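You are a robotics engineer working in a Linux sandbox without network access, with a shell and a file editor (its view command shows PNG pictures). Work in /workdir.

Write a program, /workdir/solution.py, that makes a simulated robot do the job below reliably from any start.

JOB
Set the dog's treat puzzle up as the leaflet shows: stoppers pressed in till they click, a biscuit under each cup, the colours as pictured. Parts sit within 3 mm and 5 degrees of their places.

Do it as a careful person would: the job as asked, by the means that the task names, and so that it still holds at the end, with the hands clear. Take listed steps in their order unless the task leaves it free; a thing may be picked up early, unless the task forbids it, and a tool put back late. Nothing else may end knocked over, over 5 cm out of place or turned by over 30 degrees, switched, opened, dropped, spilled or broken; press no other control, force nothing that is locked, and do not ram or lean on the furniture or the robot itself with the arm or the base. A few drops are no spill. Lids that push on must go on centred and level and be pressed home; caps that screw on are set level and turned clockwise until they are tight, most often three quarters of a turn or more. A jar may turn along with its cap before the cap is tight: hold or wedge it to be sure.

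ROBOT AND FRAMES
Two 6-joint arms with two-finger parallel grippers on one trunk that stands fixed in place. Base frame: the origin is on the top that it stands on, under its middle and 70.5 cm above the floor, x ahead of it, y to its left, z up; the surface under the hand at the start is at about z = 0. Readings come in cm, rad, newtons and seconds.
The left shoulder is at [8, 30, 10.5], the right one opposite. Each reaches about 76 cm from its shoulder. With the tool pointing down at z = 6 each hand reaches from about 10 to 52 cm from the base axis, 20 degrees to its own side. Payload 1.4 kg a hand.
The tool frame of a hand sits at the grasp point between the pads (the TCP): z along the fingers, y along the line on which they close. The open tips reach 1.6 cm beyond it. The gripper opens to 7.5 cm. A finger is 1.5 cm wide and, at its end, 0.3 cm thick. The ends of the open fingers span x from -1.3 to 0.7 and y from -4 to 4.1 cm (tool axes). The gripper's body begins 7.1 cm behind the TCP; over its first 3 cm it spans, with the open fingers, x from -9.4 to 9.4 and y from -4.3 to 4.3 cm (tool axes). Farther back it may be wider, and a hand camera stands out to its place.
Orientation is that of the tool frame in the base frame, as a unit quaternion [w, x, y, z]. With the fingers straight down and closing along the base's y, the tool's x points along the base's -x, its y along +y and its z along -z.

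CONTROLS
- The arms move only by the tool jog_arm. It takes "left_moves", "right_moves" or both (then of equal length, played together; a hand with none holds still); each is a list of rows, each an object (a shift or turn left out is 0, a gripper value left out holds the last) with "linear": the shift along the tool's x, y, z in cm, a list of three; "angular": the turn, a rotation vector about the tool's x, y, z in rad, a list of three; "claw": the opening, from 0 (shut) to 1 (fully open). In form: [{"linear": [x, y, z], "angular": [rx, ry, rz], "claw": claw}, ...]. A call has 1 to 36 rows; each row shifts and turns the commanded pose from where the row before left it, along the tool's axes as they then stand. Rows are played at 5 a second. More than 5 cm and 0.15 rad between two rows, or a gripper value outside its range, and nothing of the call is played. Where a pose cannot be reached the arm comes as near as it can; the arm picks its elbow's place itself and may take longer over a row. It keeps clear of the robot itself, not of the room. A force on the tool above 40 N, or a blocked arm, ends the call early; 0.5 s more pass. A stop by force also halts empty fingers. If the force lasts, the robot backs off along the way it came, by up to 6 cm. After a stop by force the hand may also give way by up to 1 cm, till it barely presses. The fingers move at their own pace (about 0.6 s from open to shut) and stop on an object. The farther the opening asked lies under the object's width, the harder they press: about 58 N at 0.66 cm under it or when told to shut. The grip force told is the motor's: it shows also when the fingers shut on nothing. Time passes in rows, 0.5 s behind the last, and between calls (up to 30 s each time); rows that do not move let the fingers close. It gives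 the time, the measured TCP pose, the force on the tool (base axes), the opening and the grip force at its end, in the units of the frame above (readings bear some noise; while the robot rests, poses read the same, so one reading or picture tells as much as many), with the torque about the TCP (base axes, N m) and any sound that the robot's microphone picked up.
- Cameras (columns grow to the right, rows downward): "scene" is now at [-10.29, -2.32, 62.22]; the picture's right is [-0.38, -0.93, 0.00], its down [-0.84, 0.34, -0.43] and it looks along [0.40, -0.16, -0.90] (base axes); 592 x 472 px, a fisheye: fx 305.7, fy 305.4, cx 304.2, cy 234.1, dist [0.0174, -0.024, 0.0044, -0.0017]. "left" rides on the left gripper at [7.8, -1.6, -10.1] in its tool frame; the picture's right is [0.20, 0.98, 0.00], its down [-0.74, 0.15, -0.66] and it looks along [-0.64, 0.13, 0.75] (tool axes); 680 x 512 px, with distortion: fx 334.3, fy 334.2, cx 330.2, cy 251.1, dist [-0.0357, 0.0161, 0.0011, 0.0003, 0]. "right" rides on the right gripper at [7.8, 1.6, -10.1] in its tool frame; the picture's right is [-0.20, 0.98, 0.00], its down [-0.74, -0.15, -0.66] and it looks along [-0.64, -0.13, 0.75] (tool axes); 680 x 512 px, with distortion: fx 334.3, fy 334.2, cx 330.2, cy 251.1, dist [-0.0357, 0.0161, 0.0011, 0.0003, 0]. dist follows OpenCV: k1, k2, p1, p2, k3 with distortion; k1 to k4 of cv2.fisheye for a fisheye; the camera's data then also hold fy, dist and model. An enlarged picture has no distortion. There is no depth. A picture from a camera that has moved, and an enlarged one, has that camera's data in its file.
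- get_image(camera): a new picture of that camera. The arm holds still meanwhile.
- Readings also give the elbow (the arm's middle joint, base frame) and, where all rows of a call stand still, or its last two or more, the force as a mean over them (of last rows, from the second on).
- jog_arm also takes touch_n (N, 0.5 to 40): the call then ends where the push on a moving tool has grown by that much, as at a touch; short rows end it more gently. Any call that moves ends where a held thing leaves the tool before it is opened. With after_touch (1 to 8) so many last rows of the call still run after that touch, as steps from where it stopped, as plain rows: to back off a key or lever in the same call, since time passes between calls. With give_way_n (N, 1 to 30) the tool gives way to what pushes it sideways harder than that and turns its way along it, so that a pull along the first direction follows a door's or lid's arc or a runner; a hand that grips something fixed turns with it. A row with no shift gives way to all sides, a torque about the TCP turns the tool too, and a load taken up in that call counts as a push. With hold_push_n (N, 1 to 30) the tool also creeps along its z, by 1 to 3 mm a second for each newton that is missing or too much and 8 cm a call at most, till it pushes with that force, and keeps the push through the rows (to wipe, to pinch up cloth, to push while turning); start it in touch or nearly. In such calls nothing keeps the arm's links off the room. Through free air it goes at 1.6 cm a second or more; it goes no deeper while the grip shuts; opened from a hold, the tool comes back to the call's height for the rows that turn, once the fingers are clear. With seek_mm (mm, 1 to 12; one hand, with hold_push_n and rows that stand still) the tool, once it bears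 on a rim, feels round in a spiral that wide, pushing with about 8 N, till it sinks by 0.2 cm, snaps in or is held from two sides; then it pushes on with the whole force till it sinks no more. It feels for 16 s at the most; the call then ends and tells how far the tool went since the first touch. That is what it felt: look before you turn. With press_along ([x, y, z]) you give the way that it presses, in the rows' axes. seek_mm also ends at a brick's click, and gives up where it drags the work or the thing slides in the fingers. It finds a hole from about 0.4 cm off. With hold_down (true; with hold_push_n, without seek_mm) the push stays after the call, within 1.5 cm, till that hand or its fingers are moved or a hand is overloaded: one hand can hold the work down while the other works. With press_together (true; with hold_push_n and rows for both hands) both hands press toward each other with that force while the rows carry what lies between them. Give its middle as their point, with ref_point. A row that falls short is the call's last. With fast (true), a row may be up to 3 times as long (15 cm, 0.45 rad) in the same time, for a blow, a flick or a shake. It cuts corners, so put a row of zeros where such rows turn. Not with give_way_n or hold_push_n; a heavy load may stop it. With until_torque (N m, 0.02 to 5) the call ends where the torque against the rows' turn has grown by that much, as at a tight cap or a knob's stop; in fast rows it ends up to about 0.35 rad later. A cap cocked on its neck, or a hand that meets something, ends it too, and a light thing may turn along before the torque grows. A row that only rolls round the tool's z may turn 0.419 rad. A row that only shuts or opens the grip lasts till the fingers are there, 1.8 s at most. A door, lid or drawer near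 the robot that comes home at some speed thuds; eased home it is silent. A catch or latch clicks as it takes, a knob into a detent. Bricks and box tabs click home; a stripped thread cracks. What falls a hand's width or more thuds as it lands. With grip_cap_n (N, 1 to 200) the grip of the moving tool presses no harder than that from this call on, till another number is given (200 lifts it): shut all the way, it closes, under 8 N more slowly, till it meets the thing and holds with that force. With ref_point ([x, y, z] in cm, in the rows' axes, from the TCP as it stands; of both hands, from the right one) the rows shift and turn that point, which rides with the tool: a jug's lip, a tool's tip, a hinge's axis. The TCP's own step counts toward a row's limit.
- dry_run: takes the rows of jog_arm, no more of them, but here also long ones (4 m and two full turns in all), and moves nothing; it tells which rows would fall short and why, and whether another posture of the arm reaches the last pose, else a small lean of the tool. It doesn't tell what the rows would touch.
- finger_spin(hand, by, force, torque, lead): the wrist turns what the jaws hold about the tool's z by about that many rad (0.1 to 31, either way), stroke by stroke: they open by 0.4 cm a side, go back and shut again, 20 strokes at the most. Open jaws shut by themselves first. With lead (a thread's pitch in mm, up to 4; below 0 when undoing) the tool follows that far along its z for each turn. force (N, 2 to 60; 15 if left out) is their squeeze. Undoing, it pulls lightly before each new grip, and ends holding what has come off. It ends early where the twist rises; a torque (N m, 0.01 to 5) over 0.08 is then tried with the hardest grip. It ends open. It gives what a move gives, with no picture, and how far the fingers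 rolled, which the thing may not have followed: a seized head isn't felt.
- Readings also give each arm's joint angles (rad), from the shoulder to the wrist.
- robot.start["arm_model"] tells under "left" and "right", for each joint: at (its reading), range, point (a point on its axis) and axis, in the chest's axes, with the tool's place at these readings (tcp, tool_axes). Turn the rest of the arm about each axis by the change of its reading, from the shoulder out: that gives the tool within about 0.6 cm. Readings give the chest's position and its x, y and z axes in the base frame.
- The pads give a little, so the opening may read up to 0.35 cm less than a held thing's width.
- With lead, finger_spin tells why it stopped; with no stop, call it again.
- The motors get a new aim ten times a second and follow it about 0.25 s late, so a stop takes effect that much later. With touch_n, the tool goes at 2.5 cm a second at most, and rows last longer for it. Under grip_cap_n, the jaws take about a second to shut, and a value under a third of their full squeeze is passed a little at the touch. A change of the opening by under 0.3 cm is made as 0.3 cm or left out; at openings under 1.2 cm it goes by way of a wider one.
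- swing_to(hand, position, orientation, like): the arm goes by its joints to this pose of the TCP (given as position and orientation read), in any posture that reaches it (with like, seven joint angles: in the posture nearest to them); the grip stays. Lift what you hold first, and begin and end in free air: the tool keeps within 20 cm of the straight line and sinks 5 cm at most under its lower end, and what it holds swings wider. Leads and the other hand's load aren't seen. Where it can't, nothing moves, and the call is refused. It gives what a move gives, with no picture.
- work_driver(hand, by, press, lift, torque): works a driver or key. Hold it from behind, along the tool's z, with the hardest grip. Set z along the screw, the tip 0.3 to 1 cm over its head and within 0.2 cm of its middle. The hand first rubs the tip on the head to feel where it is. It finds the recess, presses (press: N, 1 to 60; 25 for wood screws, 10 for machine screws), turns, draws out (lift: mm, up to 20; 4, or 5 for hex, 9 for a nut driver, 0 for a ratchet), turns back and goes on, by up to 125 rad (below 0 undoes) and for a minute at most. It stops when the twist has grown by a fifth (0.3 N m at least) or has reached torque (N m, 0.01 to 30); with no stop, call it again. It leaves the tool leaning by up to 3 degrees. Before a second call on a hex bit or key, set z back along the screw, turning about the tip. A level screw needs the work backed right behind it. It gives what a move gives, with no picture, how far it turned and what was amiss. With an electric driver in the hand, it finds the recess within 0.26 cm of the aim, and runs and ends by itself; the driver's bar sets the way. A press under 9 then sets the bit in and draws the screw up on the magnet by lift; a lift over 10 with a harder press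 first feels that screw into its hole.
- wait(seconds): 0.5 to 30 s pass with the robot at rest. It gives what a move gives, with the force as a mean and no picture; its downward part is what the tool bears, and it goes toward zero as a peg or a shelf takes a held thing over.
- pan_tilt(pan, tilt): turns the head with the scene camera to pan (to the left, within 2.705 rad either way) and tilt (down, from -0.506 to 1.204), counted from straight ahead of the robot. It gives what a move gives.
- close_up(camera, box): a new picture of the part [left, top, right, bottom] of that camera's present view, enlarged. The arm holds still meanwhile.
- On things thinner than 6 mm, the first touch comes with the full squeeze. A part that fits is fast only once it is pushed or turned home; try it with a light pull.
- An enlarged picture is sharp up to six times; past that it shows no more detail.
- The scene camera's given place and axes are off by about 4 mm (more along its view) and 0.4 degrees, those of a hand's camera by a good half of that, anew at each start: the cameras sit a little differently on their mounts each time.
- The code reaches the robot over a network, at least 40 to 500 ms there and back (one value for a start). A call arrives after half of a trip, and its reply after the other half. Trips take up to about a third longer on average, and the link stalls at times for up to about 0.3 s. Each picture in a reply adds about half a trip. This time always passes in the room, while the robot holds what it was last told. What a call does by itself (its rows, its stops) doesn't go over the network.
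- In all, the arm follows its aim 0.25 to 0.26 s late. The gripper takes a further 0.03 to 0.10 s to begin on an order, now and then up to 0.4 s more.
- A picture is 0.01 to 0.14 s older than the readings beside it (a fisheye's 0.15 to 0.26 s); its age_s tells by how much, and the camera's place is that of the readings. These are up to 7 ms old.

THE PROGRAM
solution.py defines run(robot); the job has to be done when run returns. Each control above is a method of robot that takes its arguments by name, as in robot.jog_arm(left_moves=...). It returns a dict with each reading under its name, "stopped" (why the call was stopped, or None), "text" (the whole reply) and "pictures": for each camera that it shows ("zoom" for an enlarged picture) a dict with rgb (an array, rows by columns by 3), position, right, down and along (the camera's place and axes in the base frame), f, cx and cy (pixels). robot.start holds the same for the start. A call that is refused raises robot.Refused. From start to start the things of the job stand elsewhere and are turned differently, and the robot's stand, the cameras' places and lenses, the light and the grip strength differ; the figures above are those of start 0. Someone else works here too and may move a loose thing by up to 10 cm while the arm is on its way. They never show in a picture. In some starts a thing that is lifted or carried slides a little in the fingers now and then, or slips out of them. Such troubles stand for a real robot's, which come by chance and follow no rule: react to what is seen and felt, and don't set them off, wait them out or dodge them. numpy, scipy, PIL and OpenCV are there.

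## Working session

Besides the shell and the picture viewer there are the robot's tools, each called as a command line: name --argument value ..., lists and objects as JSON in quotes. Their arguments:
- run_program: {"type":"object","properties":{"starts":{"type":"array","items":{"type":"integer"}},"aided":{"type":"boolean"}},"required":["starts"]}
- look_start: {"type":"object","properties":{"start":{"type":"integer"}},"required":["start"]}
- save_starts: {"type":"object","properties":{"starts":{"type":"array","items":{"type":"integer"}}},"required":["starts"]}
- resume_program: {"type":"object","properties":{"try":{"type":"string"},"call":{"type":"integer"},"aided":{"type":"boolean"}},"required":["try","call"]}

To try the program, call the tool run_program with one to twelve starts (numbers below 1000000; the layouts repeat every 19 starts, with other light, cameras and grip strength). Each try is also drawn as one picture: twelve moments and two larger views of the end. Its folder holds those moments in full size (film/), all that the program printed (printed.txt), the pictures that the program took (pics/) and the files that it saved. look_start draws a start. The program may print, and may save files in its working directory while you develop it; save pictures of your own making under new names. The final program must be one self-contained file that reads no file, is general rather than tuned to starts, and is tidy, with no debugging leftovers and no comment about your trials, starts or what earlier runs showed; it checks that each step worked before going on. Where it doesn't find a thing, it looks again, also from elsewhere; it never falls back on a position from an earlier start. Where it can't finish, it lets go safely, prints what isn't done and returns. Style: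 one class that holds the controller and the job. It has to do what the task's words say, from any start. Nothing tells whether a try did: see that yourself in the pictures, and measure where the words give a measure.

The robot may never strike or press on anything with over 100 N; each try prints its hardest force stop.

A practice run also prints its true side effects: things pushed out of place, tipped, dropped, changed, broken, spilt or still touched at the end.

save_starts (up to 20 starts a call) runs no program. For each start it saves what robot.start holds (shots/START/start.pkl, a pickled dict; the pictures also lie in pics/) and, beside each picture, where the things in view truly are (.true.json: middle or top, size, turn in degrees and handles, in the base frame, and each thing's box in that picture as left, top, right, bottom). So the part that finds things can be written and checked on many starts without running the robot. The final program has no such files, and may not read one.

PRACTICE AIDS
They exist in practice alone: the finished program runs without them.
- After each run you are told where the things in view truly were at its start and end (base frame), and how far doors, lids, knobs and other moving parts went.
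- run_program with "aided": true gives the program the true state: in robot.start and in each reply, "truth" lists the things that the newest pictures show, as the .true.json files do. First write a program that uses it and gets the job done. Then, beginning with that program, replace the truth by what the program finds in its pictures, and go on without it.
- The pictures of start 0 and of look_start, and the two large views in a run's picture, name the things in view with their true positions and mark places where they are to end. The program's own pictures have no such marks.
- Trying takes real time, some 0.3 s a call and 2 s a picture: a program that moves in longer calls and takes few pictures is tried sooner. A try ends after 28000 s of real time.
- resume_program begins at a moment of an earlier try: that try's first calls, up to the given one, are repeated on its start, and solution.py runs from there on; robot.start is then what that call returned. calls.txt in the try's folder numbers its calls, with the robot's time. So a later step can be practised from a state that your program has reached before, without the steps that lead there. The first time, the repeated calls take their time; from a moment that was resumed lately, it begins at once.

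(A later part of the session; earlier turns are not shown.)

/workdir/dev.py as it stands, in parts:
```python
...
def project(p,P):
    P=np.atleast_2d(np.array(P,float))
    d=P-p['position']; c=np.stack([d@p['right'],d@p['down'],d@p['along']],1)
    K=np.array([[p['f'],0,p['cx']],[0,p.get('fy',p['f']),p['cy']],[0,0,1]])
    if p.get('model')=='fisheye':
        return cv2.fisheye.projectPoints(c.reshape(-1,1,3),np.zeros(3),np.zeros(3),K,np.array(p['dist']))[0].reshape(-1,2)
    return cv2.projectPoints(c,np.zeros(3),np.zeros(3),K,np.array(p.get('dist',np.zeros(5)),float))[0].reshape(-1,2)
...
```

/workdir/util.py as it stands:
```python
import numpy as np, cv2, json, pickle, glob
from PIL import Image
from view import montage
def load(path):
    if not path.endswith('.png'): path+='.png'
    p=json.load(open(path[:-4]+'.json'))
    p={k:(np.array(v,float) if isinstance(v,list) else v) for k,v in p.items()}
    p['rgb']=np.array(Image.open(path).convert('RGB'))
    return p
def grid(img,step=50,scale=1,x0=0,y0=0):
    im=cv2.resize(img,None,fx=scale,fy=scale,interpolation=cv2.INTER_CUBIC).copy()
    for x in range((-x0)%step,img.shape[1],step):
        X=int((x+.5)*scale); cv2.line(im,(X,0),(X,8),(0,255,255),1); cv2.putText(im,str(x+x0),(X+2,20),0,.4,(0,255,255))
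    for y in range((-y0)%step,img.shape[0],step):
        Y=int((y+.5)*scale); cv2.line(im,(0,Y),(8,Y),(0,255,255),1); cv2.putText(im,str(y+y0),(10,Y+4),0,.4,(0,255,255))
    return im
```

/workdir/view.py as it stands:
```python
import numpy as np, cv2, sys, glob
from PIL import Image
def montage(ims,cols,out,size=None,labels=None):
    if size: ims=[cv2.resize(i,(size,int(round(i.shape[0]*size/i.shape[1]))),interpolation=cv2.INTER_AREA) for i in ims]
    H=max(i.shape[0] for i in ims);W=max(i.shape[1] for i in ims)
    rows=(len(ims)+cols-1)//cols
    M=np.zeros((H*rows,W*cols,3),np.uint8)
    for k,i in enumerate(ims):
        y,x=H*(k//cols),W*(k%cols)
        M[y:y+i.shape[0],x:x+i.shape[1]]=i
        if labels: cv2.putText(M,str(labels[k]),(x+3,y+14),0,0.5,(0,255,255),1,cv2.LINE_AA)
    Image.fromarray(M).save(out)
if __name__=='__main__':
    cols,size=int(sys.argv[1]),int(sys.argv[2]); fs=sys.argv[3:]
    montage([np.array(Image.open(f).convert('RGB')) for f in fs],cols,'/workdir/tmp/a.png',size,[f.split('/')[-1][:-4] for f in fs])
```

View /workdir/tmp/a.png

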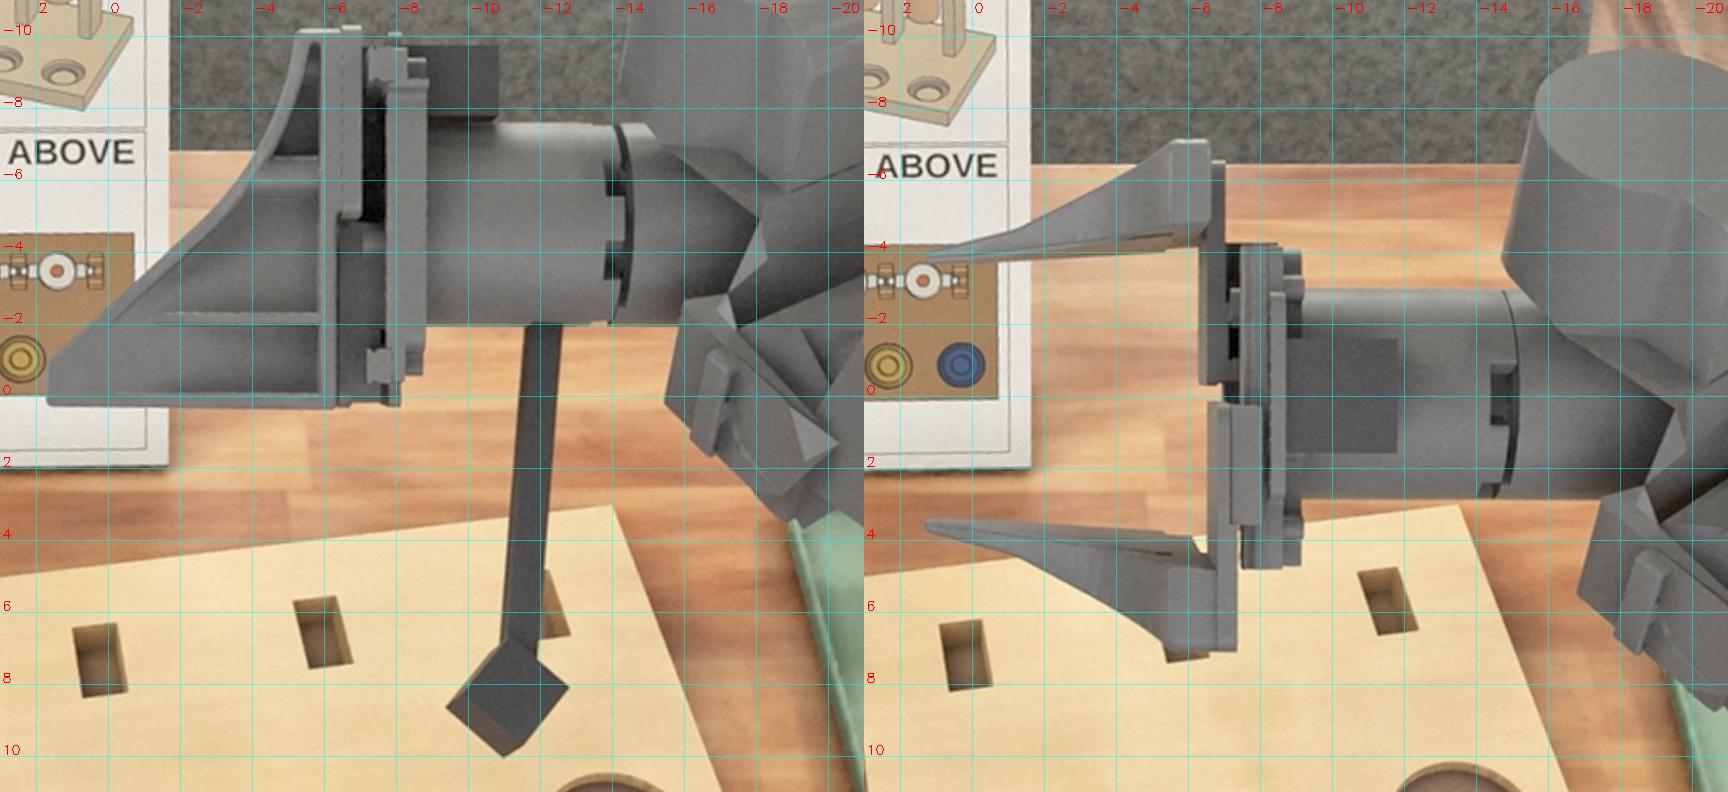

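```bash
mkdir -p /workdir/src; cd /workdir; cat > src/a_geom.py <<'EOF'
"""Sets up the dog's treat puzzle in the leaflet's order: uprights, bottles, stoppers, biscuits, cups.

Lengths are in cm and poses are 4x4 matrices. Every part has a solid model. Its pose is measured by
fitting the model's edges to a picture; a held part and its seat are measured in the same picture,
so the errors of the arm and of the camera's mount drop out of the last correction.
"""
from types import SimpleNamespace

import cv2
import numpy as np
from scipy.optimize import least_squares
from scipy.spatial import ConvexHull
from scipy.spatial.transform import Rotation

X, Y, Z = np.eye(3)
DEG = np.pi / 180


# ---------------------------------------------------------------- poses

def pose(rotation=None, position=(0, 0, 0)):
    T = np.eye(4)
    if rotation is not None:
        T[:3, :3] = rotation
    T[:3, 3] = position
    return T


def shift(x=0.0, y=0.0, z=0.0):
    return pose(None, (x, y, z))


def turn(vector):
    """The pose that turns about the origin by a rotation vector."""
    return pose(cv2.Rodrigues(np.asarray(vector, float))[0])


def turn_about(point, vector):
    return shift(*point) @ turn(vector) @ shift(*-np.asarray(point))


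def inverse(T):
    return pose(T[:3, :3].T, -T[:3, :3].T @ T[:3, 3])


def carry(T, points):
    return np.asarray(points, float) @ T[:3, :3].T + T[:3, 3]


def rotvec(T):
    return Rotation.from_matrix(T[:3, :3]).as_rotvec()


def unit(v):
    v = np.asarray(v, float)
    return v / np.maximum(np.linalg.norm(v, axis=-1, keepdims=True), 1e-9)


def heading(T):
    """Direction of a pose's x axis seen from above, in degrees."""
    return np.degrees(np.arctan2(T[1, 0], T[0, 0]))


def tilt(T):
    """Angle between a pose's z axis and the vertical, in degrees."""
    return np.degrees(np.arccos(np.clip(T[2, 2], -1, 1)))


def wrap(degrees, period=360):
    return (degrees + period / 2) % period - period / 2


def level(position, yaw=0.0):
    return shift(*position) @ turn(Z * yaw * DEG)


def tool_pose(position, yaw, lean):
    """Fingers down, leaning by `lean` degrees towards the heading `yaw` and closing across it."""
    return level(position, yaw) @ turn(Y * (180 - lean) * DEG)


def between(A, B, share):
    start, end = A[:3, 3], B[:3, 3]
    rotation = A[:3, :3] @ turn(rotvec(inverse(A) @ B) * share)[:3, :3]
    return pose(rotation, start + (end - start) * share)


def difference(A, B):
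    """Shift and turn (base axes) that lead from pose A to pose B."""
    return np.r_[B[:3, 3] - A[:3, 3], rotvec(B @ inverse(A))]


# ---------------------------------------------------------------- solid models
# An edge sample is a row: point, tangent, and the normals of the two faces that meet there.

def line_samples(a, b, normal_a, normal_b, step=0.2):
    a, b = np.asarray(a, float), np.asarray(b, float)
    count = max(1, int(round(np.linalg.norm(b - a) / step)))
    points = a + np.outer((np.arange(count) + 0.5) / count, b - a)
    return np.hstack([points, np.tile(np.r_[unit(b - a), normal_a, normal_b], (count, 1))])


def ring_samples(centre, radius, slope_a, slope_b, count=48):
    """A level circle; a slope is the (radial, upward) normal of an adjoining face."""
    angle = np.arange(count) * 2 * np.pi / count
    radial = np.c_[np.cos(angle), np.sin(angle), np.zeros(count)]
    normals = [radial * out + Z * up for out, up in (slope_a, slope_b)]
    return np.hstack([np.asarray(centre) + radius * radial, np.cross(Z, radial)] + normals)


def moved_samples(T, samples):
    rows = samples.reshape(-1, 4, 3) @ T[:3, :3].T
    rows[:, 0] += T[:3, 3]
    return rows.reshape(-1, 12)


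def hull(points, step=0.2):
    """A convex solid with flat faces."""
    points = np.asarray(points, float)
    mesh = ConvexHull(points)
    edges = []
    for i, neighbours in enumerate(mesh.neighbors):
        for j in neighbours[neighbours > i]:
            normal_a, normal_b = mesh.equations[i, :3], mesh.equations[j, :3]
            if normal_a @ normal_b < 0.995:
                a, b = np.intersect1d(mesh.simplices[i], mesh.simplices[j])
                edges.append(line_samples(points[a], points[b], normal_a, normal_b, step))
    planes = np.unique(mesh.equations.round(5), axis=0)
    return SimpleNamespace(planes=planes, edges=np.vstack(edges), corners=points, profile=None)


def stack(*layers, step=0.2):
    """The hull of level rectangles, each given as (z, x from, x to, y from, y to)."""
    return hull([(x, y, z) for z, x0, x1, y0, y1 in layers for x in (x0, x1) for y in (y0, y1)], step)


def lathe(profile, T=np.eye(4)):
    """A convex solid of revolution about the z axis of T, from (radius, height) pairs."""
    profile = np.asarray(profile, float)
    slopes = [(0, -1)] + [unit([dz, -dr]) for dr, dz in np.diff(profile, axis=0)] + [(0, 1)]
    rings = [ring_samples(Z * z, r, slopes[i], slopes[i + 1], max(16, int(24 * r)))
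             for i, (r, z) in enumerate(profile)]
    angle = np.arange(16) * np.pi / 8
    corners = carry(T, np.vstack([np.c_[r * np.cos(angle), r * np.sin(angle), np.full(16, z)] for r, z in profile]))
    planes = np.unique(ConvexHull(corners).equations.round(5), axis=0)
    return SimpleNamespace(planes=planes, edges=moved_samples(T, np.vstack(rings)), corners=corners,
                           profile=profile, slopes=slopes[1:-1], frame=T)


def lathe_outline(solid, eye):
    """The lines along which a solid of revolution curves away from the eye."""
    eye = carry(inverse(solid.frame), eye)
    distance, bearing = np.hypot(eye[0], eye[1]), np.arctan2(eye[1], eye[0])
    lines = [np.zeros((0, 12))]
    for (r0, z0), (r1, z1), (out, up) in zip(solid.profile, solid.profile[1:], solid.slopes):
        cosine = (r0 - up * (eye[2] - z0) / out) / max(distance, 1e-6)
        for side in (-1, 1) if abs(cosine) < 1 else ():
            angle = bearing + side * np.arccos(cosine)
            radial = np.array([np.cos(angle), np.sin(angle), 0])
            a, b, normal = radial * r0 + Z * z0, radial * r1 + Z * z1, radial * out + Z * up
            towards = 0.1 * unit(eye - a)
            lines.append(line_samples(a, b, normal + towards, normal - towards))
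    return moved_samples(solid.frame, np.vstack(lines))


def shape(solids, rims=(), **facts):
    """A part: convex solids, and the rims of the holes in them."""
    return SimpleNamespace(solids=solids, rims=np.vstack([np.zeros((0, 12)), *rims]), **facts)


def hidden_by(solid, points, eye, margin):
    """Which points have the solid, grown by the margin, between them and the eye."""
    start = points @ solid.planes[:, :3].T + solid.planes[:, 3] - margin
    rate = (eye - points) @ solid.planes[:, :3].T
    at = -start / np.where(np.abs(rate) < 1e-9, 1e-9, rate)
    enter = np.where(rate <= -1e-9, at, 0).max(axis=1, initial=0)
    leave = np.where(rate > -1e-9, at, 1).min(axis=1, initial=1)
    return enter < leave


def depth_in(solid, points):
    """How far points lie inside a solid; outside it, minus a lower bound of their distance."""
    return -(points @ solid.planes[:, :3].T + solid.planes[:, 3]).max(axis=-1)


def visible_edges(part, T, eye, others=()):
    """The part's edge samples that the eye sees, and which of them lie on its outline."""
    local_eye = carry(inverse(T), eye)
    groups = [part.rims]
    for solid in part.solids:
        samples = solid.edges
        if solid.profile is not None:
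            samples = np.vstack([samples, lathe_outline(solid, local_eye)])
        for other in part.solids:
            if other is not solid:
                samples = samples[depth_in(other, samples[:, :3]) < -0.015]
        groups.append(samples)
    samples = np.vstack(groups)
    sight = local_eye - samples[:, :3]
    front_a, front_b = (samples[:, 6:9] * sight).sum(1) > 0, (samples[:, 9:] * sight).sum(1) > 0
    seen, outline = front_a | front_b, front_a ^ front_b
    for solid in part.solids:
        seen[seen] = ~hidden_by(solid, samples[seen, :3], local_eye, -0.02)
    for other, place in others:
        back = inverse(place)
        for solid in other.solids:
            seen[seen] = ~hidden_by(solid, carry(back @ T, samples[seen, :3]), carry(back, eye), other.blur)
    return samples[seen], outline[seen]


# ---------------------------------------------------------------- pictures

def make_view(picture):
    """A picture with its camera; `T` is the camera's pose, at first the one that was read."""
    u, _, vt = np.linalg.svd(np.stack([picture["right"], picture["down"], picture["along"]], 1))
    read = pose(u @ vt, picture["position"])
    rgb = np.ascontiguousarray(picture["rgb"][..., :3])
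    return SimpleNamespace(
        rgb=rgb, smooth=cv2.GaussianBlur(rgb.astype(np.float32), (0, 0), 0.7), read=read, T=read.copy(),
        size=np.array(rgb.shape[1::-1]), f=np.array([picture["f"], picture.get("fy", picture["f"])]),
        centre=np.array([picture["cx"], picture["cy"]]), fisheye=picture.get("model") == "fisheye",
        dist=np.asarray(picture.get("dist", np.zeros(5)), float))


def project(view, points):
    """Pixels of points in the base frame; points behind the camera land far outside the picture."""
    local = carry(inverse(view.T), points)
    depth = np.maximum(local[..., 2], 1e-3)
    x, y, k = local[..., 0] / depth, local[..., 1] / depth, view.dist
    r2 = x * x + y * y
    if view.fisheye:
        radius = np.sqrt(r2) + 1e-9
        angle = np.arctan(radius)
        gain = angle / radius * np.polyval([k[3], k[2], k[1], k[0], 1], angle * angle)
        x, y = x * gain, y * gain
    else:
        r2 = np.minimum(r2, 2.5)
        gain = 1 + r2 * (k[0] + r2 * (k[1] + r2 * k[4]))
        skew = 2 * np.clip(k[2] * y + k[3] * x, -0.1, 0.1)
        x, y = x * (gain + skew) + k[3] * r2, y * (gain + skew) + k[2] * r2
    return np.stack([x, y], -1) * view.f + view.centre


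def in_picture(view, pixels, margin=3):
    return ((pixels > margin) & (pixels < view.size - 1 - margin)).all(-1)


def sample(image, pixels):
    """The image's values at pixels, given as an array of any shape that ends in 2."""
    flat = np.clip(pixels.reshape(-1, 2), -10, 5000).astype(np.float32)
    count = len(flat)
    flat = np.vstack([flat, np.zeros((256 - count % 256, 2), np.float32)]).reshape(-1, 256, 2)
    values = cv2.remap(image, flat, None, cv2.INTER_LINEAR, borderMode=cv2.BORDER_REPLICATE)
    return values.reshape(-1, *image.shape[2:])[:count].reshape(pixels.shape[:-1] + image.shape[2:])


def edge_candidates(view, samples, outline, T, reach):
    """For each edge sample, the strongest colour steps across it within `reach` cm."""
    points = carry(T, samples[:, :3])
    pixels = project(view, points)
    keep = in_picture(view, pixels)
    if keep.sum() < 3:
        return None
    samples, outline, points, pixels = samples[keep], outline[keep], points[keep], pixels[keep]
    along = unit(project(view, points + 0.01 * samples[:, 3:6] @ T[:3, :3].T) - pixels)
    across = along[:, ::-1] * [1, -1]
    scale = view.f[0] / np.median(np.linalg.norm(points - view.T[:3, 3], axis=1))
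    span = max(2.5, reach * scale)
    step = max(0.5, span / 24)
    offsets = np.arange(-np.ceil(span / step) - 2, np.ceil(span / step) + 3) * step
    line = pixels[:, None] + offsets[:, None] * across[:, None]
    profile = sum(sample(view.smooth, line + side * along[:, None]) for side in (-1.5, 0, 1.5)) / 3
    slope = np.linalg.norm(profile[:, 2:] - profile[:, :-2], axis=2)
    peaks = np.where((slope[:, 1:-1] > slope[:, :-2]) & (slope[:, 1:-1] >= slope[:, 2:]), slope[:, 1:-1], 0)
    best = np.argsort(-peaks, axis=1)[:, :4]
    before, top, after = (np.take_along_axis(slope, best + i, 1) for i in range(3))
    offset = offsets[best + 2] + np.clip(0.5 * (before - after) / np.minimum(before - 2 * top + after, -1e-6), -1, 1) * step
    strength = np.maximum(np.take_along_axis(peaks, best, 1) - 1.5, 0)
    weight = strength / (strength + 6) * np.where(outline, 1.0, 0.4)[:, None]
    return SimpleNamespace(view=view, points=samples[:, :3], outline=outline, pixels=pixels, across=across,
                           offset=offset, weight=weight, strength=strength, span=span, scale=scale)


def edge_residuals(found, T, tolerance):
    """Each sample's distance in pixels to its likeliest candidate, with that match's weight."""
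    moved = ((project(found.view, carry(T, found.points)) - found.pixels) * found.across).sum(1)
    gaps = found.offset - moved[:, None]
    weights = found.weight / (1 + (gaps / tolerance) ** 2) ** 2
    best = weights.argmax(1)[:, None]
    return np.take_along_axis(gaps, best, 1)[:, 0], np.take_along_axis(weights, best, 1)[:, 0]


def fit(views, part, guess, spread, reach, others=(), start=None):
    """Fits a part's pose to the edges in the views.

    `spread` is how far the pose may be from the guess: three shifts (cm) and three turns (degrees,
    about the part's middle), in its own axes. `share` tells how much of the outline was found.
    """
    prior = 1 / np.r_[spread[:3], np.radians(spread[3:])] ** 2
    centred = shift(*part.middle)
    T = guess if start is None else start
    reaches = [reach]
    while reaches[-1] > 0.1:
        reaches.append(reaches[-1] * 0.55)
    found = []
    for stage in reaches + reaches[-1:]:
        found = [edge_candidates(view, *visible_edges(part, T, view.T[:3, 3], others), T, stage) for view in views]
        found = [f for f in found if f]
        for narrowing in (0.7, 0.5, 0.35, 0.25):
            offset = inverse(guess @ centred) @ T @ centred
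            normal, pull = np.diag(prior), -prior * np.r_[offset[:3, 3], rotvec(offset)]
            for f in found:
                gaps, weights = edge_residuals(f, T, max(f.span * narrowing, 0.7))
                weights = weights / (0.5 + (0.03 * f.scale) ** 2)
                points = carry(T, f.points)
                pixels = project(f.view, points)
                slopes = np.stack([((project(f.view, points + 1e-3 * axis) - pixels) * f.across).sum(1) * 1e3
                                   for axis in T[:3, :3].T], 1)
                jacobian = np.hstack([slopes, np.cross(f.points - part.middle, slopes)])
                normal += jacobian.T @ (jacobian * weights[:, None])
                pull += jacobian.T @ (gaps * weights)
            step = np.linalg.solve(normal, pull)
            T = T @ centred @ shift(*step[:3]) @ turn(step[3:]) @ inverse(centred)
    hits, count = 0, 0
    for f in found:
        gaps, weights = edge_residuals(f, T, 1.0)
        hits += (f.outline & (weights > 0.05) & (np.abs(gaps) < 0.6 + 0.02 * f.scale)).sum()
        count += f.outline.sum()
    return SimpleNamespace(T=T, hits=hits, share=hits / max(count, 12), information=normal)
EOF
cat > shapefit.py <<'EOF'
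import sys; sys.path.insert(0,'/workdir/src')
from a_geom import *
from util import *
np.set_printoptions(precision=3,suppress=True,linewidth=200)
def draw(v,part,T,others=(),im=None,r=12):
    im=v.rgb.copy() if im is None else im
    s,o=visible_edges(part,T,v.T[:3,3],others)
    for u,k in zip(project(v,carry(T,s[:,:3])),o):
        if abs(u).max()<3000: cv2.circle(im,(int(round(u[0]*16)),int(round(u[1]*16))),r,(0,255,0) if k else (0,90,255),-1,cv2.LINE_AA,4)
    return im
def crop(im,v,part,T,m=15,size=420):
    u=project(v,carry(T,np.vstack([s.corners for s in part.solids])))
    lo=np.clip(u.min(0)-m,0,v.size-1);hi=np.clip(u.max(0)+m,1,v.size); c=(lo+hi)/2; h=(hi-lo).max()/2
    M=np.array([[size/2/h,0,size/2-c[0]*size/2/h],[0,size/2/h,size/2-c[1]*size/2/h]])
    return cv2.warpAffine(im,M,(size,size),flags=cv2.INTER_CUBIC)
def shapefit(make,params,sig,obs,spread,reach=0.3,iters=5):
    """obs: list of [views, T, others]; joint fit of the shape numbers and each pose"""
    names=list(sig); p=dict(params); p0=dict(params)
    for o in obs: o.append(o[1].copy())
    for it in range(iters):
        part=make(**p); base=[]
        vars_=[make(**{**p,n:p[n]+0.01}) for n in names]
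        N=len(names); H=np.diag([1/sig[n]**2 for n in names]); g=np.array([(p0[n]-p[n])/sig[n]**2 for n in names])
        for o in obs:
            r=fit(o[0],part,o[3],spread,reach if it==0 else 0.15,o[2],start=o[1]); o[1]=T=r.T
            A=np.zeros((N+6,N+6)); b=np.zeros(N+6); prior=1/np.r_[spread[:3],np.radians(spread[3:])]**2
            A[N:,N:]=np.diag(prior); c=shift(*part.middle); off=inverse(o[3]@c)@T@c; b[N:]=-prior*np.r_[off[:3,3],rotvec(off)]
            for v in o[0]:
                s,ol=visible_edges(part,T,v.T[:3,3],o[2])
                f=edge_candidates(v,s,ol,T,0.12 if it<iters-2 else 0.07)
                if not f: continue
                gaps,w=edge_residuals(f,T,max(.7,f.span*.5)); w=w/(0.5+(0.03*f.scale)**2)*4
                P=carry(T,f.points); px=project(v,P)
                sl=np.stack([((project(v,P+1e-3*a)-px)*f.across).sum(1)*1e3 for a in T[:3,:3].T],1)
                Js=[]
                for q in vars_:
                    s2,_=visible_edges(q,T,v.T[:3,3],o[2]); d=np.linalg.norm(f.points[:,None]-s2[None,:,:3],axis=2)
                    tang=s[in_picture(v,project(v,carry(T,s[:,:3])))][:,3:6]
                    d=d+10*(np.abs(tang@s2[:,3:6].T)<0.995); j=d.argmin(1); dp=s2[j,:3]-f.points
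                    dp-=tang*(dp*tang).sum(1)[:,None]; ok=np.linalg.norm(dp,axis=1)<0.03
                    Js.append((dp*sl).sum(1)/0.01*ok)
                J=np.c_[np.array(Js).T,sl,np.cross(f.points-part.middle,sl)]
                A+=J.T@(J*w[:,None]); b+=J.T@(gaps*w)
            K=A[:N,N:]@np.linalg.inv(A[N:,N:]); H+=A[:N,:N]-K@A[N:,:N]; g+=b[:N]-K@b[N:]
            base.append(round(float(r.share),2))
        d=np.linalg.solve(H,g)
        for n,x in zip(names,d): p[n]+=x
    sd=np.sqrt(np.diag(np.linalg.inv(H)))
    print({n:'%.3f±%.3f'%(p[n],s) for n,s in zip(names,sd)},base)
    return p
EOF
cat > tmp/f1.py <<'EOF'
import sys; sys.path.insert(0,'/workdir')
from shapefit import *
def upright(lt=1.5,ct=.15,hw=1.5,zs=11.9,sw=.55,ci=.4,hi=.8,co=.4,ho=.4):
    s=[stack((0,-hw+ct,hw-ct,-.8+ct,.8-ct),(ct,-hw,hw,-.8,.8),(lt,-hw,hw,-.8,.8)),stack((lt,-2,2,-.8,.8),(zs,-2,2,-.8,.8))]
    for k in (-1,1):
        s.append(hull([(k*x,y,z) for y in(-.8,.8) for x,z in ((sw,zs),(2,zs),(2,14.2-ho),(2-co,14.2),(sw+ci,14.2),(sw,14.2-hi))]))
    return shape(s,middle=np.array([0,0,7.1]),blur=0.03)
def bottle(ri=1.8,zp=6.6,rc=.75,lc=3.25,rp=.45,cc=.1,cb=.1,R=2.1):
    s=[lathe([(R-cb,0),(R,cb),(R,8.5)])]
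    for k in(-1,1):
        T=shift(z=zp)@turn(X*k*90*DEG)
        s+=[lathe([(rc,1.9),(rc,lc-cc),(rc-cc,lc)],T),lathe([(rp,lc),(rp,4-cc),(rp-cc,4)],T)]
    return shape(s,[ring_samples(Z*8.5,ri,(0,1),(0,-1))],middle=np.array([0,0,4.25]),blur=0.03)
def V(n,dp=(0,0,0),dr=(0,0,0)):
    v=make_view(load('/workdir/runs/'+n)); v.T=shift(*dp)@turn_about(v.T[:3,3],np.radians(dr))@v.T; return v
def search(views,part,T,spread,reach,d=0.6,others=()):
    best=None
    for dx in (-d,0,d):
        for dy in (-d,0,d):
            r=fit(views,part,T,spread,reach,others,start=shift(dx,dy,0)@T)
            if best is None or r.hits>best.hits: best=r
    return best.T
if __name__=='__main__':
    rr=dict(dp=(-.1,.45,-.6),dr=(-1,-.8,-2.4)); sp=np.array([1,1,1,1,1,3.])
    U=upright(); obs=[]
    for n,P in ((['004_start0/pics/017_zoom'],(36.3,-35.3,.2)),(['004_start0/pics/017_zoom'],(36.2,-42.8,.2)),(['007_start0/pics/005_right','007_start0/pics/007_zoom','007_start0/pics/008_zoom'],(36,-34.5,.5)),(['007_start0/pics/005_right','007_start0/pics/006_zoom','007_start0/pics/009_zoom'],(35.9,-42,.5)),(['007_start0/pics/017_right','007_start0/pics/018_zoom','007_start0/pics/019_zoom'],(36,-34.5,.5))):
        vs=[V(x,**({} if '004' in x else rr)) for x in n]; stand=[(shape([stack((0,-2.9,2.9,-5,5),(1.5,-2.9,2.9,-5,5))],blur=-.02),level(P,-1))]
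        obs.append([vs,search(vs,U,level(P,-1),sp,.5,others=stand),stand])
    for n,P,y in ((['009_start0/pics/025_left','009_start0/pics/026_zoom'],(32.1,-12.2,7.7),-1),(['009_start0/pics/032_left','009_start0/pics/033_zoom'],(31.5,-11.9,7.5),69)):
        vs=[V(x,dp=(-.7,0,.2),dr=(0,1.2,5.3)) for x in n]; occ=[(shape([stack((8,-5,5,-5,5),(20,-5,5,-5,5))],blur=0),level(P,y))]
        obs.append([vs,search(vs,U,level(P,y),sp*[1,1,1,2,2,1],.5,others=occ),occ])
    p=shapefit(upright,dict(lt=1.5,ct=.15,hw=1.5,zs=11.9,sw=.55,ci=.4,hi=.8,co=.4,ho=.4),dict(lt=.3,ct=.1,hw=.1,zs=.3,sw=.2,ci=.2,hi=.3,co=.2,ho=.2),obs,sp*[1,1,1,2,2,1],iters=7)
    U=upright(**p); ims=[crop(draw(o[0][min(1,len(o[0])-1)],U,o[1],o[2]),o[0][min(1,len(o[0])-1)],U,o[1]) for o in obs[1:]]
    Bo=bottle(); obs=[]
    for n,P in ((['004_start0/pics/017_zoom'],(26.3,-36.5,.1)),(['007_start0/pics/011_right','007_start0/pics/012_zoom'],(26,-35.7,.4)),(['007_start0/pics/017_right','007_start0/pics/019_zoom'],(26,-35.7,.4)),(['007_start0/pics/011_right'],(25.9,-48.1,.4))):
        vs=[V(x,**({} if '004' in x else rr)) for x in n]; obs.append([vs,search(vs,Bo,level(P,-1),sp,.5),[]])
    p=shapefit(bottle,dict(ri=1.8,zp=6.6,rc=.75,lc=3.25,rp=.45,cc=.1,cb=.1,R=2.1),dict(ri=.1,zp=.5,rc=.2,lc=.2,rp=.2,cc=.05,cb=.1,R=.03),obs,sp,iters=8)
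    Bo=bottle(**p); ims+=[crop(draw(o[0][-1],Bo,o[1]),o[0][-1],Bo,o[1]) for o in obs[1:3]]
    montage(ims,4,'/workdir/tmp/a.png')
EOF
time python3 tmp/f1.py
```

```text
{'lt': '1.419±0.014', 'ct': '0.126±0.015', 'hw': '1.520±0.006', 'zs': '11.888±0.014', 'sw': '0.468±0.003', 'ci': '0.427±0.005', 'hi': '0.794±0.009', 'co': '0.384±0.006', 'ho': '0.404±0.006'} [1.0, 0.99, 0.98, 0.97, 0.75, 0.77, 0.71]
{'ri': '1.740±0.003', 'zp': '6.667±0.005', 'rc': '0.796±0.002', 'lc': '3.217±0.004', 'rp': '0.407±0.003', 'cc': '0.143±0.004', 'cb': '0.225±0.020', 'R': '2.100±0.003'} [1.0, 0.97, 0.48, 0.98]
real	0m14.138s
user	0m13.862s
sys	0m0.246s
```

View /workdir/tmp/a.png

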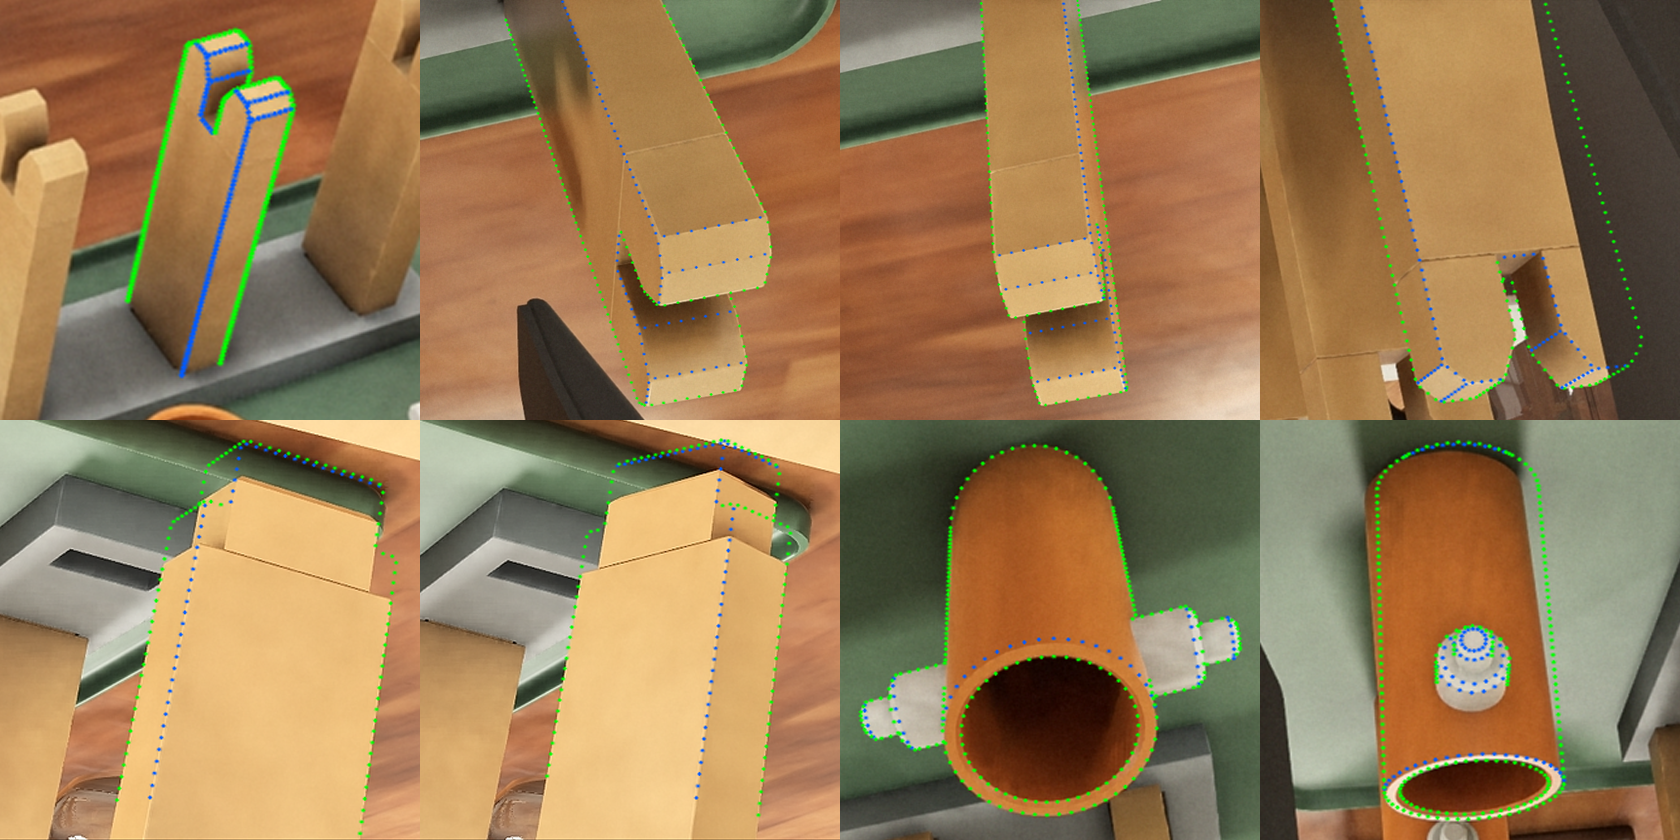

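```bash
cd /workdir; python3 - <<'EOF'
s=open('src/a_geom.py').read()
i=s.index('def visible_edges'); j=s.index('# ---------------------------------------------------------------- pictures')
s=s[:i]+'''def hidden_by_others(points, eye, others):
    hidden = np.zeros(len(points), bool)
    for other, place in others:
        back = inverse(place)
        for solid in other.solids:
            hidden[~hidden] = hidden_by(solid, carry(back, points[~hidden]), carry(back, eye), other.blur)
    return hidden


def visible_edges(part, T, eye, others=()):
    """The part's edge samples that the eye sees, which lie on its outline, and their solids' numbers."""
    local_eye = carry(inverse(T), eye)
    groups = []
    for solid in part.solids:
        samples = solid.edges
        if solid.profile is not None:
            samples = np.vstack([samples, lathe_outline(solid, local_eye)])
        for other in part.solids:
            if other is not solid:
                samples = samples[depth_in(other, samples[:, :3]) < -0.015]
        groups.append(samples)
    groups[0] = np.vstack([groups[0], part.rims])
    samples = np.vstack(groups)
    owner = np.repeat(np.arange(len(groups)), [len(group) for group in groups])
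    sight = local_eye - samples[:, :3]
    front_a, front_b = (samples[:, 6:9] * sight).sum(1) > 0, (samples[:, 9:] * sight).sum(1) > 0
    seen, outline = front_a | front_b, front_a ^ front_b
    for solid in part.solids:
        seen[seen] = ~hidden_by(solid, samples[seen, :3], local_eye, -0.02)
    seen[seen] = ~hidden_by_others(carry(T, samples[seen, :3]), eye, others)
    return samples[seen], outline[seen], owner[seen]


'''+s[j:]
s=s.replace('''    return SimpleNamespace(planes=planes, edges=np.vstack(edges), corners=points, profile=None)''','''    return SimpleNamespace(planes=planes, edges=np.vstack(edges), corners=points, core=core_of(points), profile=None)''')
s=s.replace('''corners=corners,
                           profile=profile''','''corners=corners,
                           core=core_of(corners), profile=profile''')
s=s.replace('''def hull(points, step=0.2):''','''def core_of(corners, count=40):
    """Points spread through the inside of a convex solid."""
    mixes = np.random.default_rng(0).dirichlet(np.full(len(corners), 1.5 / len(corners)), count)
    return 0.8 * mixes @ corners + 0.2 * corners.mean(0)


def hull(points, step=0.2):''')
i=s.index('def edge_candidates'); j=s.index('def edge_residuals')
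s=s[:i]+'''def chroma(rgb):
    """Colour without brightness: a point in the plane whose angle is the hue; grey lies at 0."""
    rgb = np.asarray(rgb, float)
    return rgb @ np.array([[1, 0], [-0.5, 0.866], [-0.5, -0.866]]) / (rgb.sum(-1, keepdims=True) + 20)


def likeness(colours, reference, slack=1.0):
    """1 where colours have the reference's chroma, falling quickly with hue and slowly with saturation."""
    size = np.linalg.norm(reference, axis=-1)
    along = unit(reference + 1e-6)
    offset = chroma(colours) - reference
    saturation = (offset * along).sum(-1) / (0.05 + 0.4 * size)
    hue = (offset * along[..., ::-1] * [1, -1]).sum(-1) / (0.035 + 0.03 * size)
    return np.exp(-0.5 * (saturation ** 2 + hue ** 2) / slack ** 2)


def seen_colours(view, points, others=()):
    """The picture's colours at those of the points that it shows."""
    pixels = project(view, points)
    return sample(view.smooth, pixels[in_picture(view, pixels) & ~hidden_by_others(points, view.T[:3, 3], others)])


def edge_candidates(view, part, T, others, reach):
    """For each visible edge sample, the likeliest colour steps across it within `reach` cm."""
    samples, outline, owner = visible_edges(part, T, view.T[:3, 3], others)
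    keep = in_picture(view, project(view, carry(T, samples[:, :3])))
    if keep.sum() < 3:
        return None
    samples, outline, owner = samples[keep], outline[keep], owner[keep]
    placed = moved_samples(T, samples)
    points = placed[:, :3]
    pixels = project(view, points)
    along = unit(project(view, points + 0.01 * placed[:, 3:6]) - pixels)
    across = along[:, ::-1] * [1, -1]
    outward = project(view, points + 0.01 * (placed[:, 6:9] + placed[:, 9:])) - pixels
    across *= np.where((outward * across).sum(1) < 0, -1, 1)[:, None]
    scale = view.f[0] / np.median(np.linalg.norm(points - view.T[:3, 3], axis=1))
    span = max(2.5, reach * scale)
    step = max(0.5, span / 30)
    offsets = np.arange(-np.ceil(span / step) - 2, np.ceil(span / step) + 3) * step
    line = pixels[:, None] + offsets[:, None] * across[:, None]
    profile = sum(sample(view.smooth, line + side * along[:, None]) for side in (-2, 0, 2)) / 3
    slope = np.linalg.norm(profile[:, 2:] - profile[:, :-2], axis=2)
    peaks = np.where((slope[:, 1:-1] > slope[:, :-2]) & (slope[:, 1:-1] >= slope[:, 2:]), slope[:, 1:-1], 0)
    best = np.argsort(-peaks, axis=1)[:, :5]
    before, top, after = (np.take_along_axis(slope, best + i, 1) for i in range(3))
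    refinement = np.clip(0.5 * (before - after) / np.minimum(before - 2 * top + after, -1e-6), -1, 1)
    offset = offsets[best + 2] + refinement * step
    strength = np.maximum(np.take_along_axis(peaks, best, 1) - 2, 0)
    weight = strength / (strength + 6)
    inner, outer = (sample(view.smooth, pixels[:, None] + (offset + side)[..., None] * across[:, None])
                    for side in (-2, 2))
    for number, solid in enumerate(part.solids):
        rows = outline & (owner == number)
        colours = seen_colours(view, carry(T, solid.core), others) if rows.any() else ()
        if len(colours) > 3:
            own = np.median(chroma(colours), axis=0)
            weight[rows] *= (0.2 + 0.8 * likeness(inner[rows], own, 1.5)) * (1 - 0.4 * likeness(outer[rows], own))
    weight[~outline] *= 0.3
    return SimpleNamespace(view=view, points=samples[:, :3], outline=outline, pixels=pixels, across=across,
                           offset=offset, weight=weight, span=span, scale=scale)


def edge_slopes(found, T):
    """By how many pixels each sample moves across its edge for 1 cm along each of the part's axes."""
    points = carry(T, found.points)
    pixels = project(found.view, points)
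    return np.stack([((project(found.view, points + 1e-3 * axis) - pixels) * found.across).sum(1) * 1e3
                     for axis in T[:3, :3].T], 1)


def best_shift(found, T, spread, reach):
    """The shift within reach at which the most edge samples meet a candidate."""
    ranges = [np.linspace(-1, 1, 11) * min(reach, 3 * s) if s > reach / 12 else [0.0] for s in spread[:3]]
    shifts = np.stack(np.meshgrid(*ranges), -1).reshape(-1, 3)
    votes, total = np.zeros(len(shifts)), 0
    for f in found:
        some = slice(None, None, 1 + len(f.points) // 250)
        gaps = f.offset[some, None] - (edge_slopes(f, T)[some] @ shifts.T)[..., None]
        near = np.maximum(1 - np.abs(gaps) / max(1.5, f.span / 4), 0)
        votes += (near * f.weight[some, None]).max(2).sum(0)
        total += len(gaps)
    return shifts[np.argmax(votes - 0.01 * total * ((shifts / spread[:3]) ** 2).sum(1))]


'''+s[j:]
i=s.index('def fit(')
s=s[:i]+'''def fit(views, part, guess, spread, reach, others=(), start=None):
    """Fits a part's pose to the edges in the views, looking up to `reach` cm from `start` or the guess.

    `spread` is how far the pose may be from the guess: three shifts (cm) and three turns (degrees,
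    about the part's middle), in its own axes. `share` tells how much of the outline was found.
    """
    def candidates(distance):
        return [f for f in (edge_candidates(view, part, T, others, distance) for view in views) if f]

    spread = np.asarray(spread, float)
    prior = 1 / np.r_[spread[:3], spread[3:] * DEG] ** 2
    centred = shift(*part.middle)
    T = guess if start is None else start
    if reach > 0.25:
        T = T @ shift(*best_shift(candidates(reach), T, spread, reach))
        reach *= 0.6
    reaches = [reach]
    while reaches[-1] > 0.1:
        reaches.append(reaches[-1] * 0.55)
    for stage in reaches + reaches[-1:]:
        found = candidates(stage)
        for narrowing in (0.6, 0.45, 0.35, 0.25):
            offset = inverse(guess @ centred) @ T @ centred
            normal, pull = np.diag(prior), -prior * np.r_[offset[:3, 3], rotvec(offset)]
            for f in found:
                gaps, weights = edge_residuals(f, T, max(f.span * narrowing, 0.7))
                weights = weights / (0.3 + (0.02 * f.scale) ** 2)
                slopes = edge_slopes(f, T)
                jacobian = np.hstack([slopes, np.cross(f.points - part.middle, slopes)])
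                normal += jacobian.T @ (jacobian * weights[:, None])
                pull += jacobian.T @ (gaps * weights)
            step = np.linalg.solve(normal, pull)
            T = T @ centred @ shift(*step[:3]) @ turn(step[3:]) @ inverse(centred)
    hits, count, score = 0, 0, 0.0
    for f in found:
        weights = edge_residuals(f, T, 1.0 + 0.03 * f.scale)[1]
        hits += (f.outline & (weights > 0.12)).sum()
        count += f.outline.sum()
        score += weights.sum()
    return SimpleNamespace(T=T, hits=hits, share=hits / max(count, 12), score=score, information=normal)
'''
open('src/a_geom.py','w').write(s)
s=open('shapefit.py').read()
s=s.replace("s,o=visible_edges(","s,o,_=visible_edges(").replace("s,ol=visible_edges(","s,ol,_=visible_edges(").replace("s2,_=visible_edges(","s2,_,_=visible_edges(").replace("edge_candidates(v,s,ol,T,0.12","edge_candidates(v,part,T,o[2],0.12")
open('shapefit.py','w').write(s)
s=open('tmp/f1.py').read()
s=s.replace("r.hits>best.hits","r.score>best.score").replace("(0,1),(0,-1))","(0,1),(-.2,-1))").replace("zp=6.6","zp=6.7").replace("d=0.6","d=0.8").replace("spread,reach,others,start","spread,1.0,others,start")
open('tmp/f1.py','w').write(s)
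EOF
time python3 tmp/f1.py
```

```text
{'lt': '1.510±0.010', 'ct': '0.125±0.012', 'hw': '1.514±0.004', 'zs': '11.851±0.021', 'sw': '0.469±0.004', 'ci': '0.426±0.006', 'hi': '0.793±0.011', 'co': '0.384±0.007', 'ho': '0.403±0.006'} [1.0, 0.98, 0.99, 0.99, 0.75, 1.0, 0.99]
{'ri': '1.738±0.003', 'zp': '6.656±0.005', 'rc': '0.800±0.002', 'lc': '3.216±0.005', 'rp': '0.405±0.003', 'cc': '0.141±0.005', 'cb': '0.178±0.016', 'R': '2.102±0.003'} [1.0, 0.99, 0.99, 1.0]
real	0m21.036s
user	0m31.507s
sys	0m0.482s
```

View /workdir/tmp/a.png

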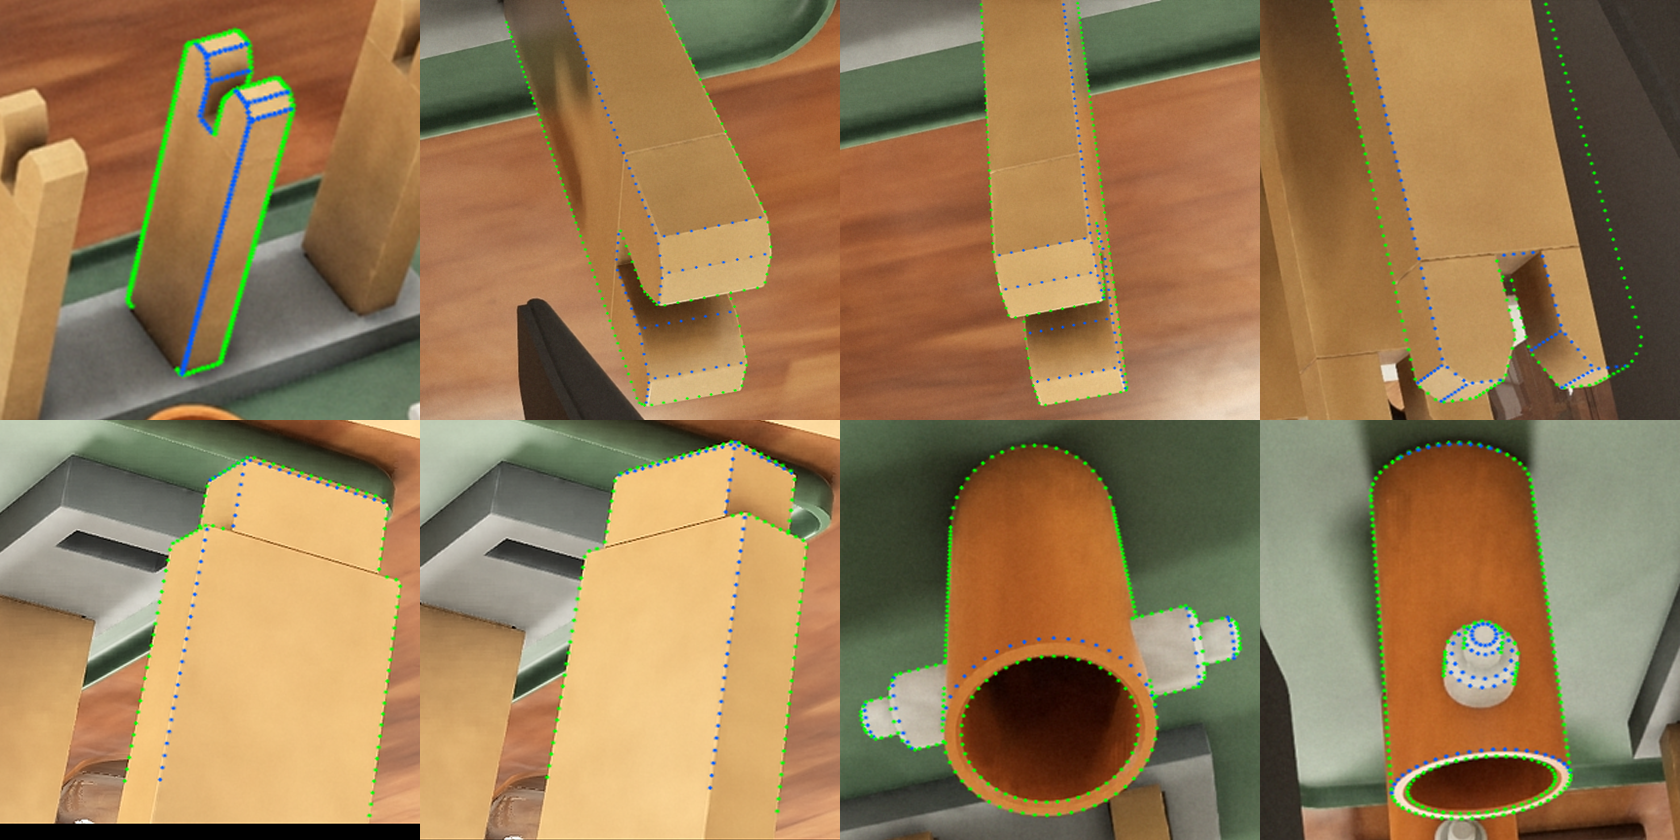

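```bash
cd /workdir; cat > tmp/f2.py <<'EOF'
import sys; sys.path.insert(0,'/workdir'); sys.path.insert(0,'/workdir/tmp')
from f1 import *
def stopper(R=2.15,hp=.6,rp=1.72,c=.2,rh=.65,cp=.12):
    return shape([lathe([(R,hp),(R,2-c),(R-c,2)]),lathe([(rp-cp,0),(rp,cp*1.5),(rp,hp)])],[ring_samples(Z*2,rh,(0,1),(-.2,-1),24)],middle=np.array([0,0,1.]),blur=.03)
def cup(R=2.6,h1=.6,r2=2.1,h2=3.3,r3=1.3,h3=4,rk=1.15,c=.15,cb=.1):
    return shape([lathe([(R-cb,0),(R,cb),(R,h1),(r2,h2),(r3,h3)]),lathe([(rk,h3),(rk,5.7-c),(rk-c,5.7)])],middle=np.array([0,0,2.5]),blur=.03)
def biscuit(R=1.45,c=.2,cb=.2):
    return shape([lathe([(R-cb,0),(R,cb),(R,1.8-c),(R-c,1.8)])],middle=np.array([0,0,.9]),blur=.03)
if __name__=='__main__':
    ll=dict(dp=(-.1,-.7,.3),dr=(1.5,0.3,5.3)); rr=dict(dp=(-.6,.3,-.6),dr=(0,-1,-2.4)); sp=np.array([1,1,1,1.5,1.5,.1]); a='007_start0/pics/'; b='010_start0/pics/'
    ims=[]
    def go(make,p,sig,items,show):
        part=make(**p); obs=[]
        for n,P,k in items:
            vs=[V(x,**k) for x in n]; obs.append([vs,search(vs,part,level(P),sp,.5),[]])
        p=shapefit(make,p,sig,obs,sp,iters=8); part=make(**p)
        for i in show: o=obs[i]; ims.append(crop(draw(o[0][-1],part,o[1]),o[0][-1],part,o[1]))
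    go(stopper,dict(R=2.15,hp=.6,rp=1.72,c=.2,rh=.65,cp=.12),dict(R=.02,hp=.2,rp=.1,c=.1,rh=.1,cp=.1),[([a+'053_zoom'],(30.9,13.2,.4),ll),([a+'058_zoom'],(30.9,13.2,.4),ll),([b+'022_zoom'],(23.5,14.9,.4),rr),([b+'026_zoom'],(23.5,14.9,.4),rr),([b+'031_zoom'],(23.5,14.9,.4),rr)],(1,3,4))
    sc=dict(dp=(-.3,.7,.4))
    go(cup,dict(R=2.6,h1=.6,r2=2.1,h2=3.3,r3=1.3,h3=4,rk=1.15,c=.15,cb=.1),dict(R=.02,h1=.5,r2=.3,h2=.4,r3=.3,h3=.4,rk=.2,c=.1,cb=.1),[([a+'054_zoom'],(35.5,27.2,.4),ll),([a+'059_zoom'],(36.3,18.9,.4),ll),(['004_start0/pics/013_zoom'],(35.5,27.2,.4),sc),(['004_start0/pics/013_zoom'],(36.3,18.9,.4),sc)],(0,1,2))
    go(biscuit,dict(R=1.45,c=.2,cb=.2),dict(R=.02,c=.1,cb=.1),[([a+'055_zoom'],(23.8,28.8,.4),ll),([a+'057_left'],(24.4,22.7,.4),ll),(['004_start0/pics/013_zoom'],(23.8,28.8,.4),sc)],(0,1))
    montage(ims,4,'/workdir/tmp/a.png')
EOF
time python3 tmp/f2.py; python3 - <<'EOF'
from util import *
ims=[]
for i,c in ((0,'right'),(0,'left'),(3,'right'),(13,'left')):
    im=load(f'shots/{i}/pics/000_{c}')['rgb'][160:380,140:540]; im=np.clip(255*(im/255.)**0.6,0,255).astype(np.uint8); ims.append(grid(im,50,2,140,160))
montage(ims,2,'tmp/b.png')
EOF
```

```text
{'R': '2.206±0.007', 'hp': '0.662±0.006', 'rp': '1.740±0.015', 'c': '0.207±0.002', 'rh': '0.710±0.003', 'cp': '0.046±0.012'} [1.0, 1.0, 1.0, 0.99, 0.96]
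{'R': '2.627±0.010', 'h1': '0.788±0.025', 'r2': '2.001±0.009', 'h2': '3.396±0.012', 'r3': '1.201±0.017', 'h3': '3.907±0.018', 'rk': '1.201±0.006', 'c': '0.203±0.006', 'cb': '0.110±0.025'} [0.93, 0.99, 0.96, 0.98]
{'R': '1.451±0.008', 'c': '0.252±0.006', 'cb': '0.240±0.020'} [1.0, 1.0, 0.98]
real	0m9.689s
user	0m14.205s
sys	0m0.414s
```

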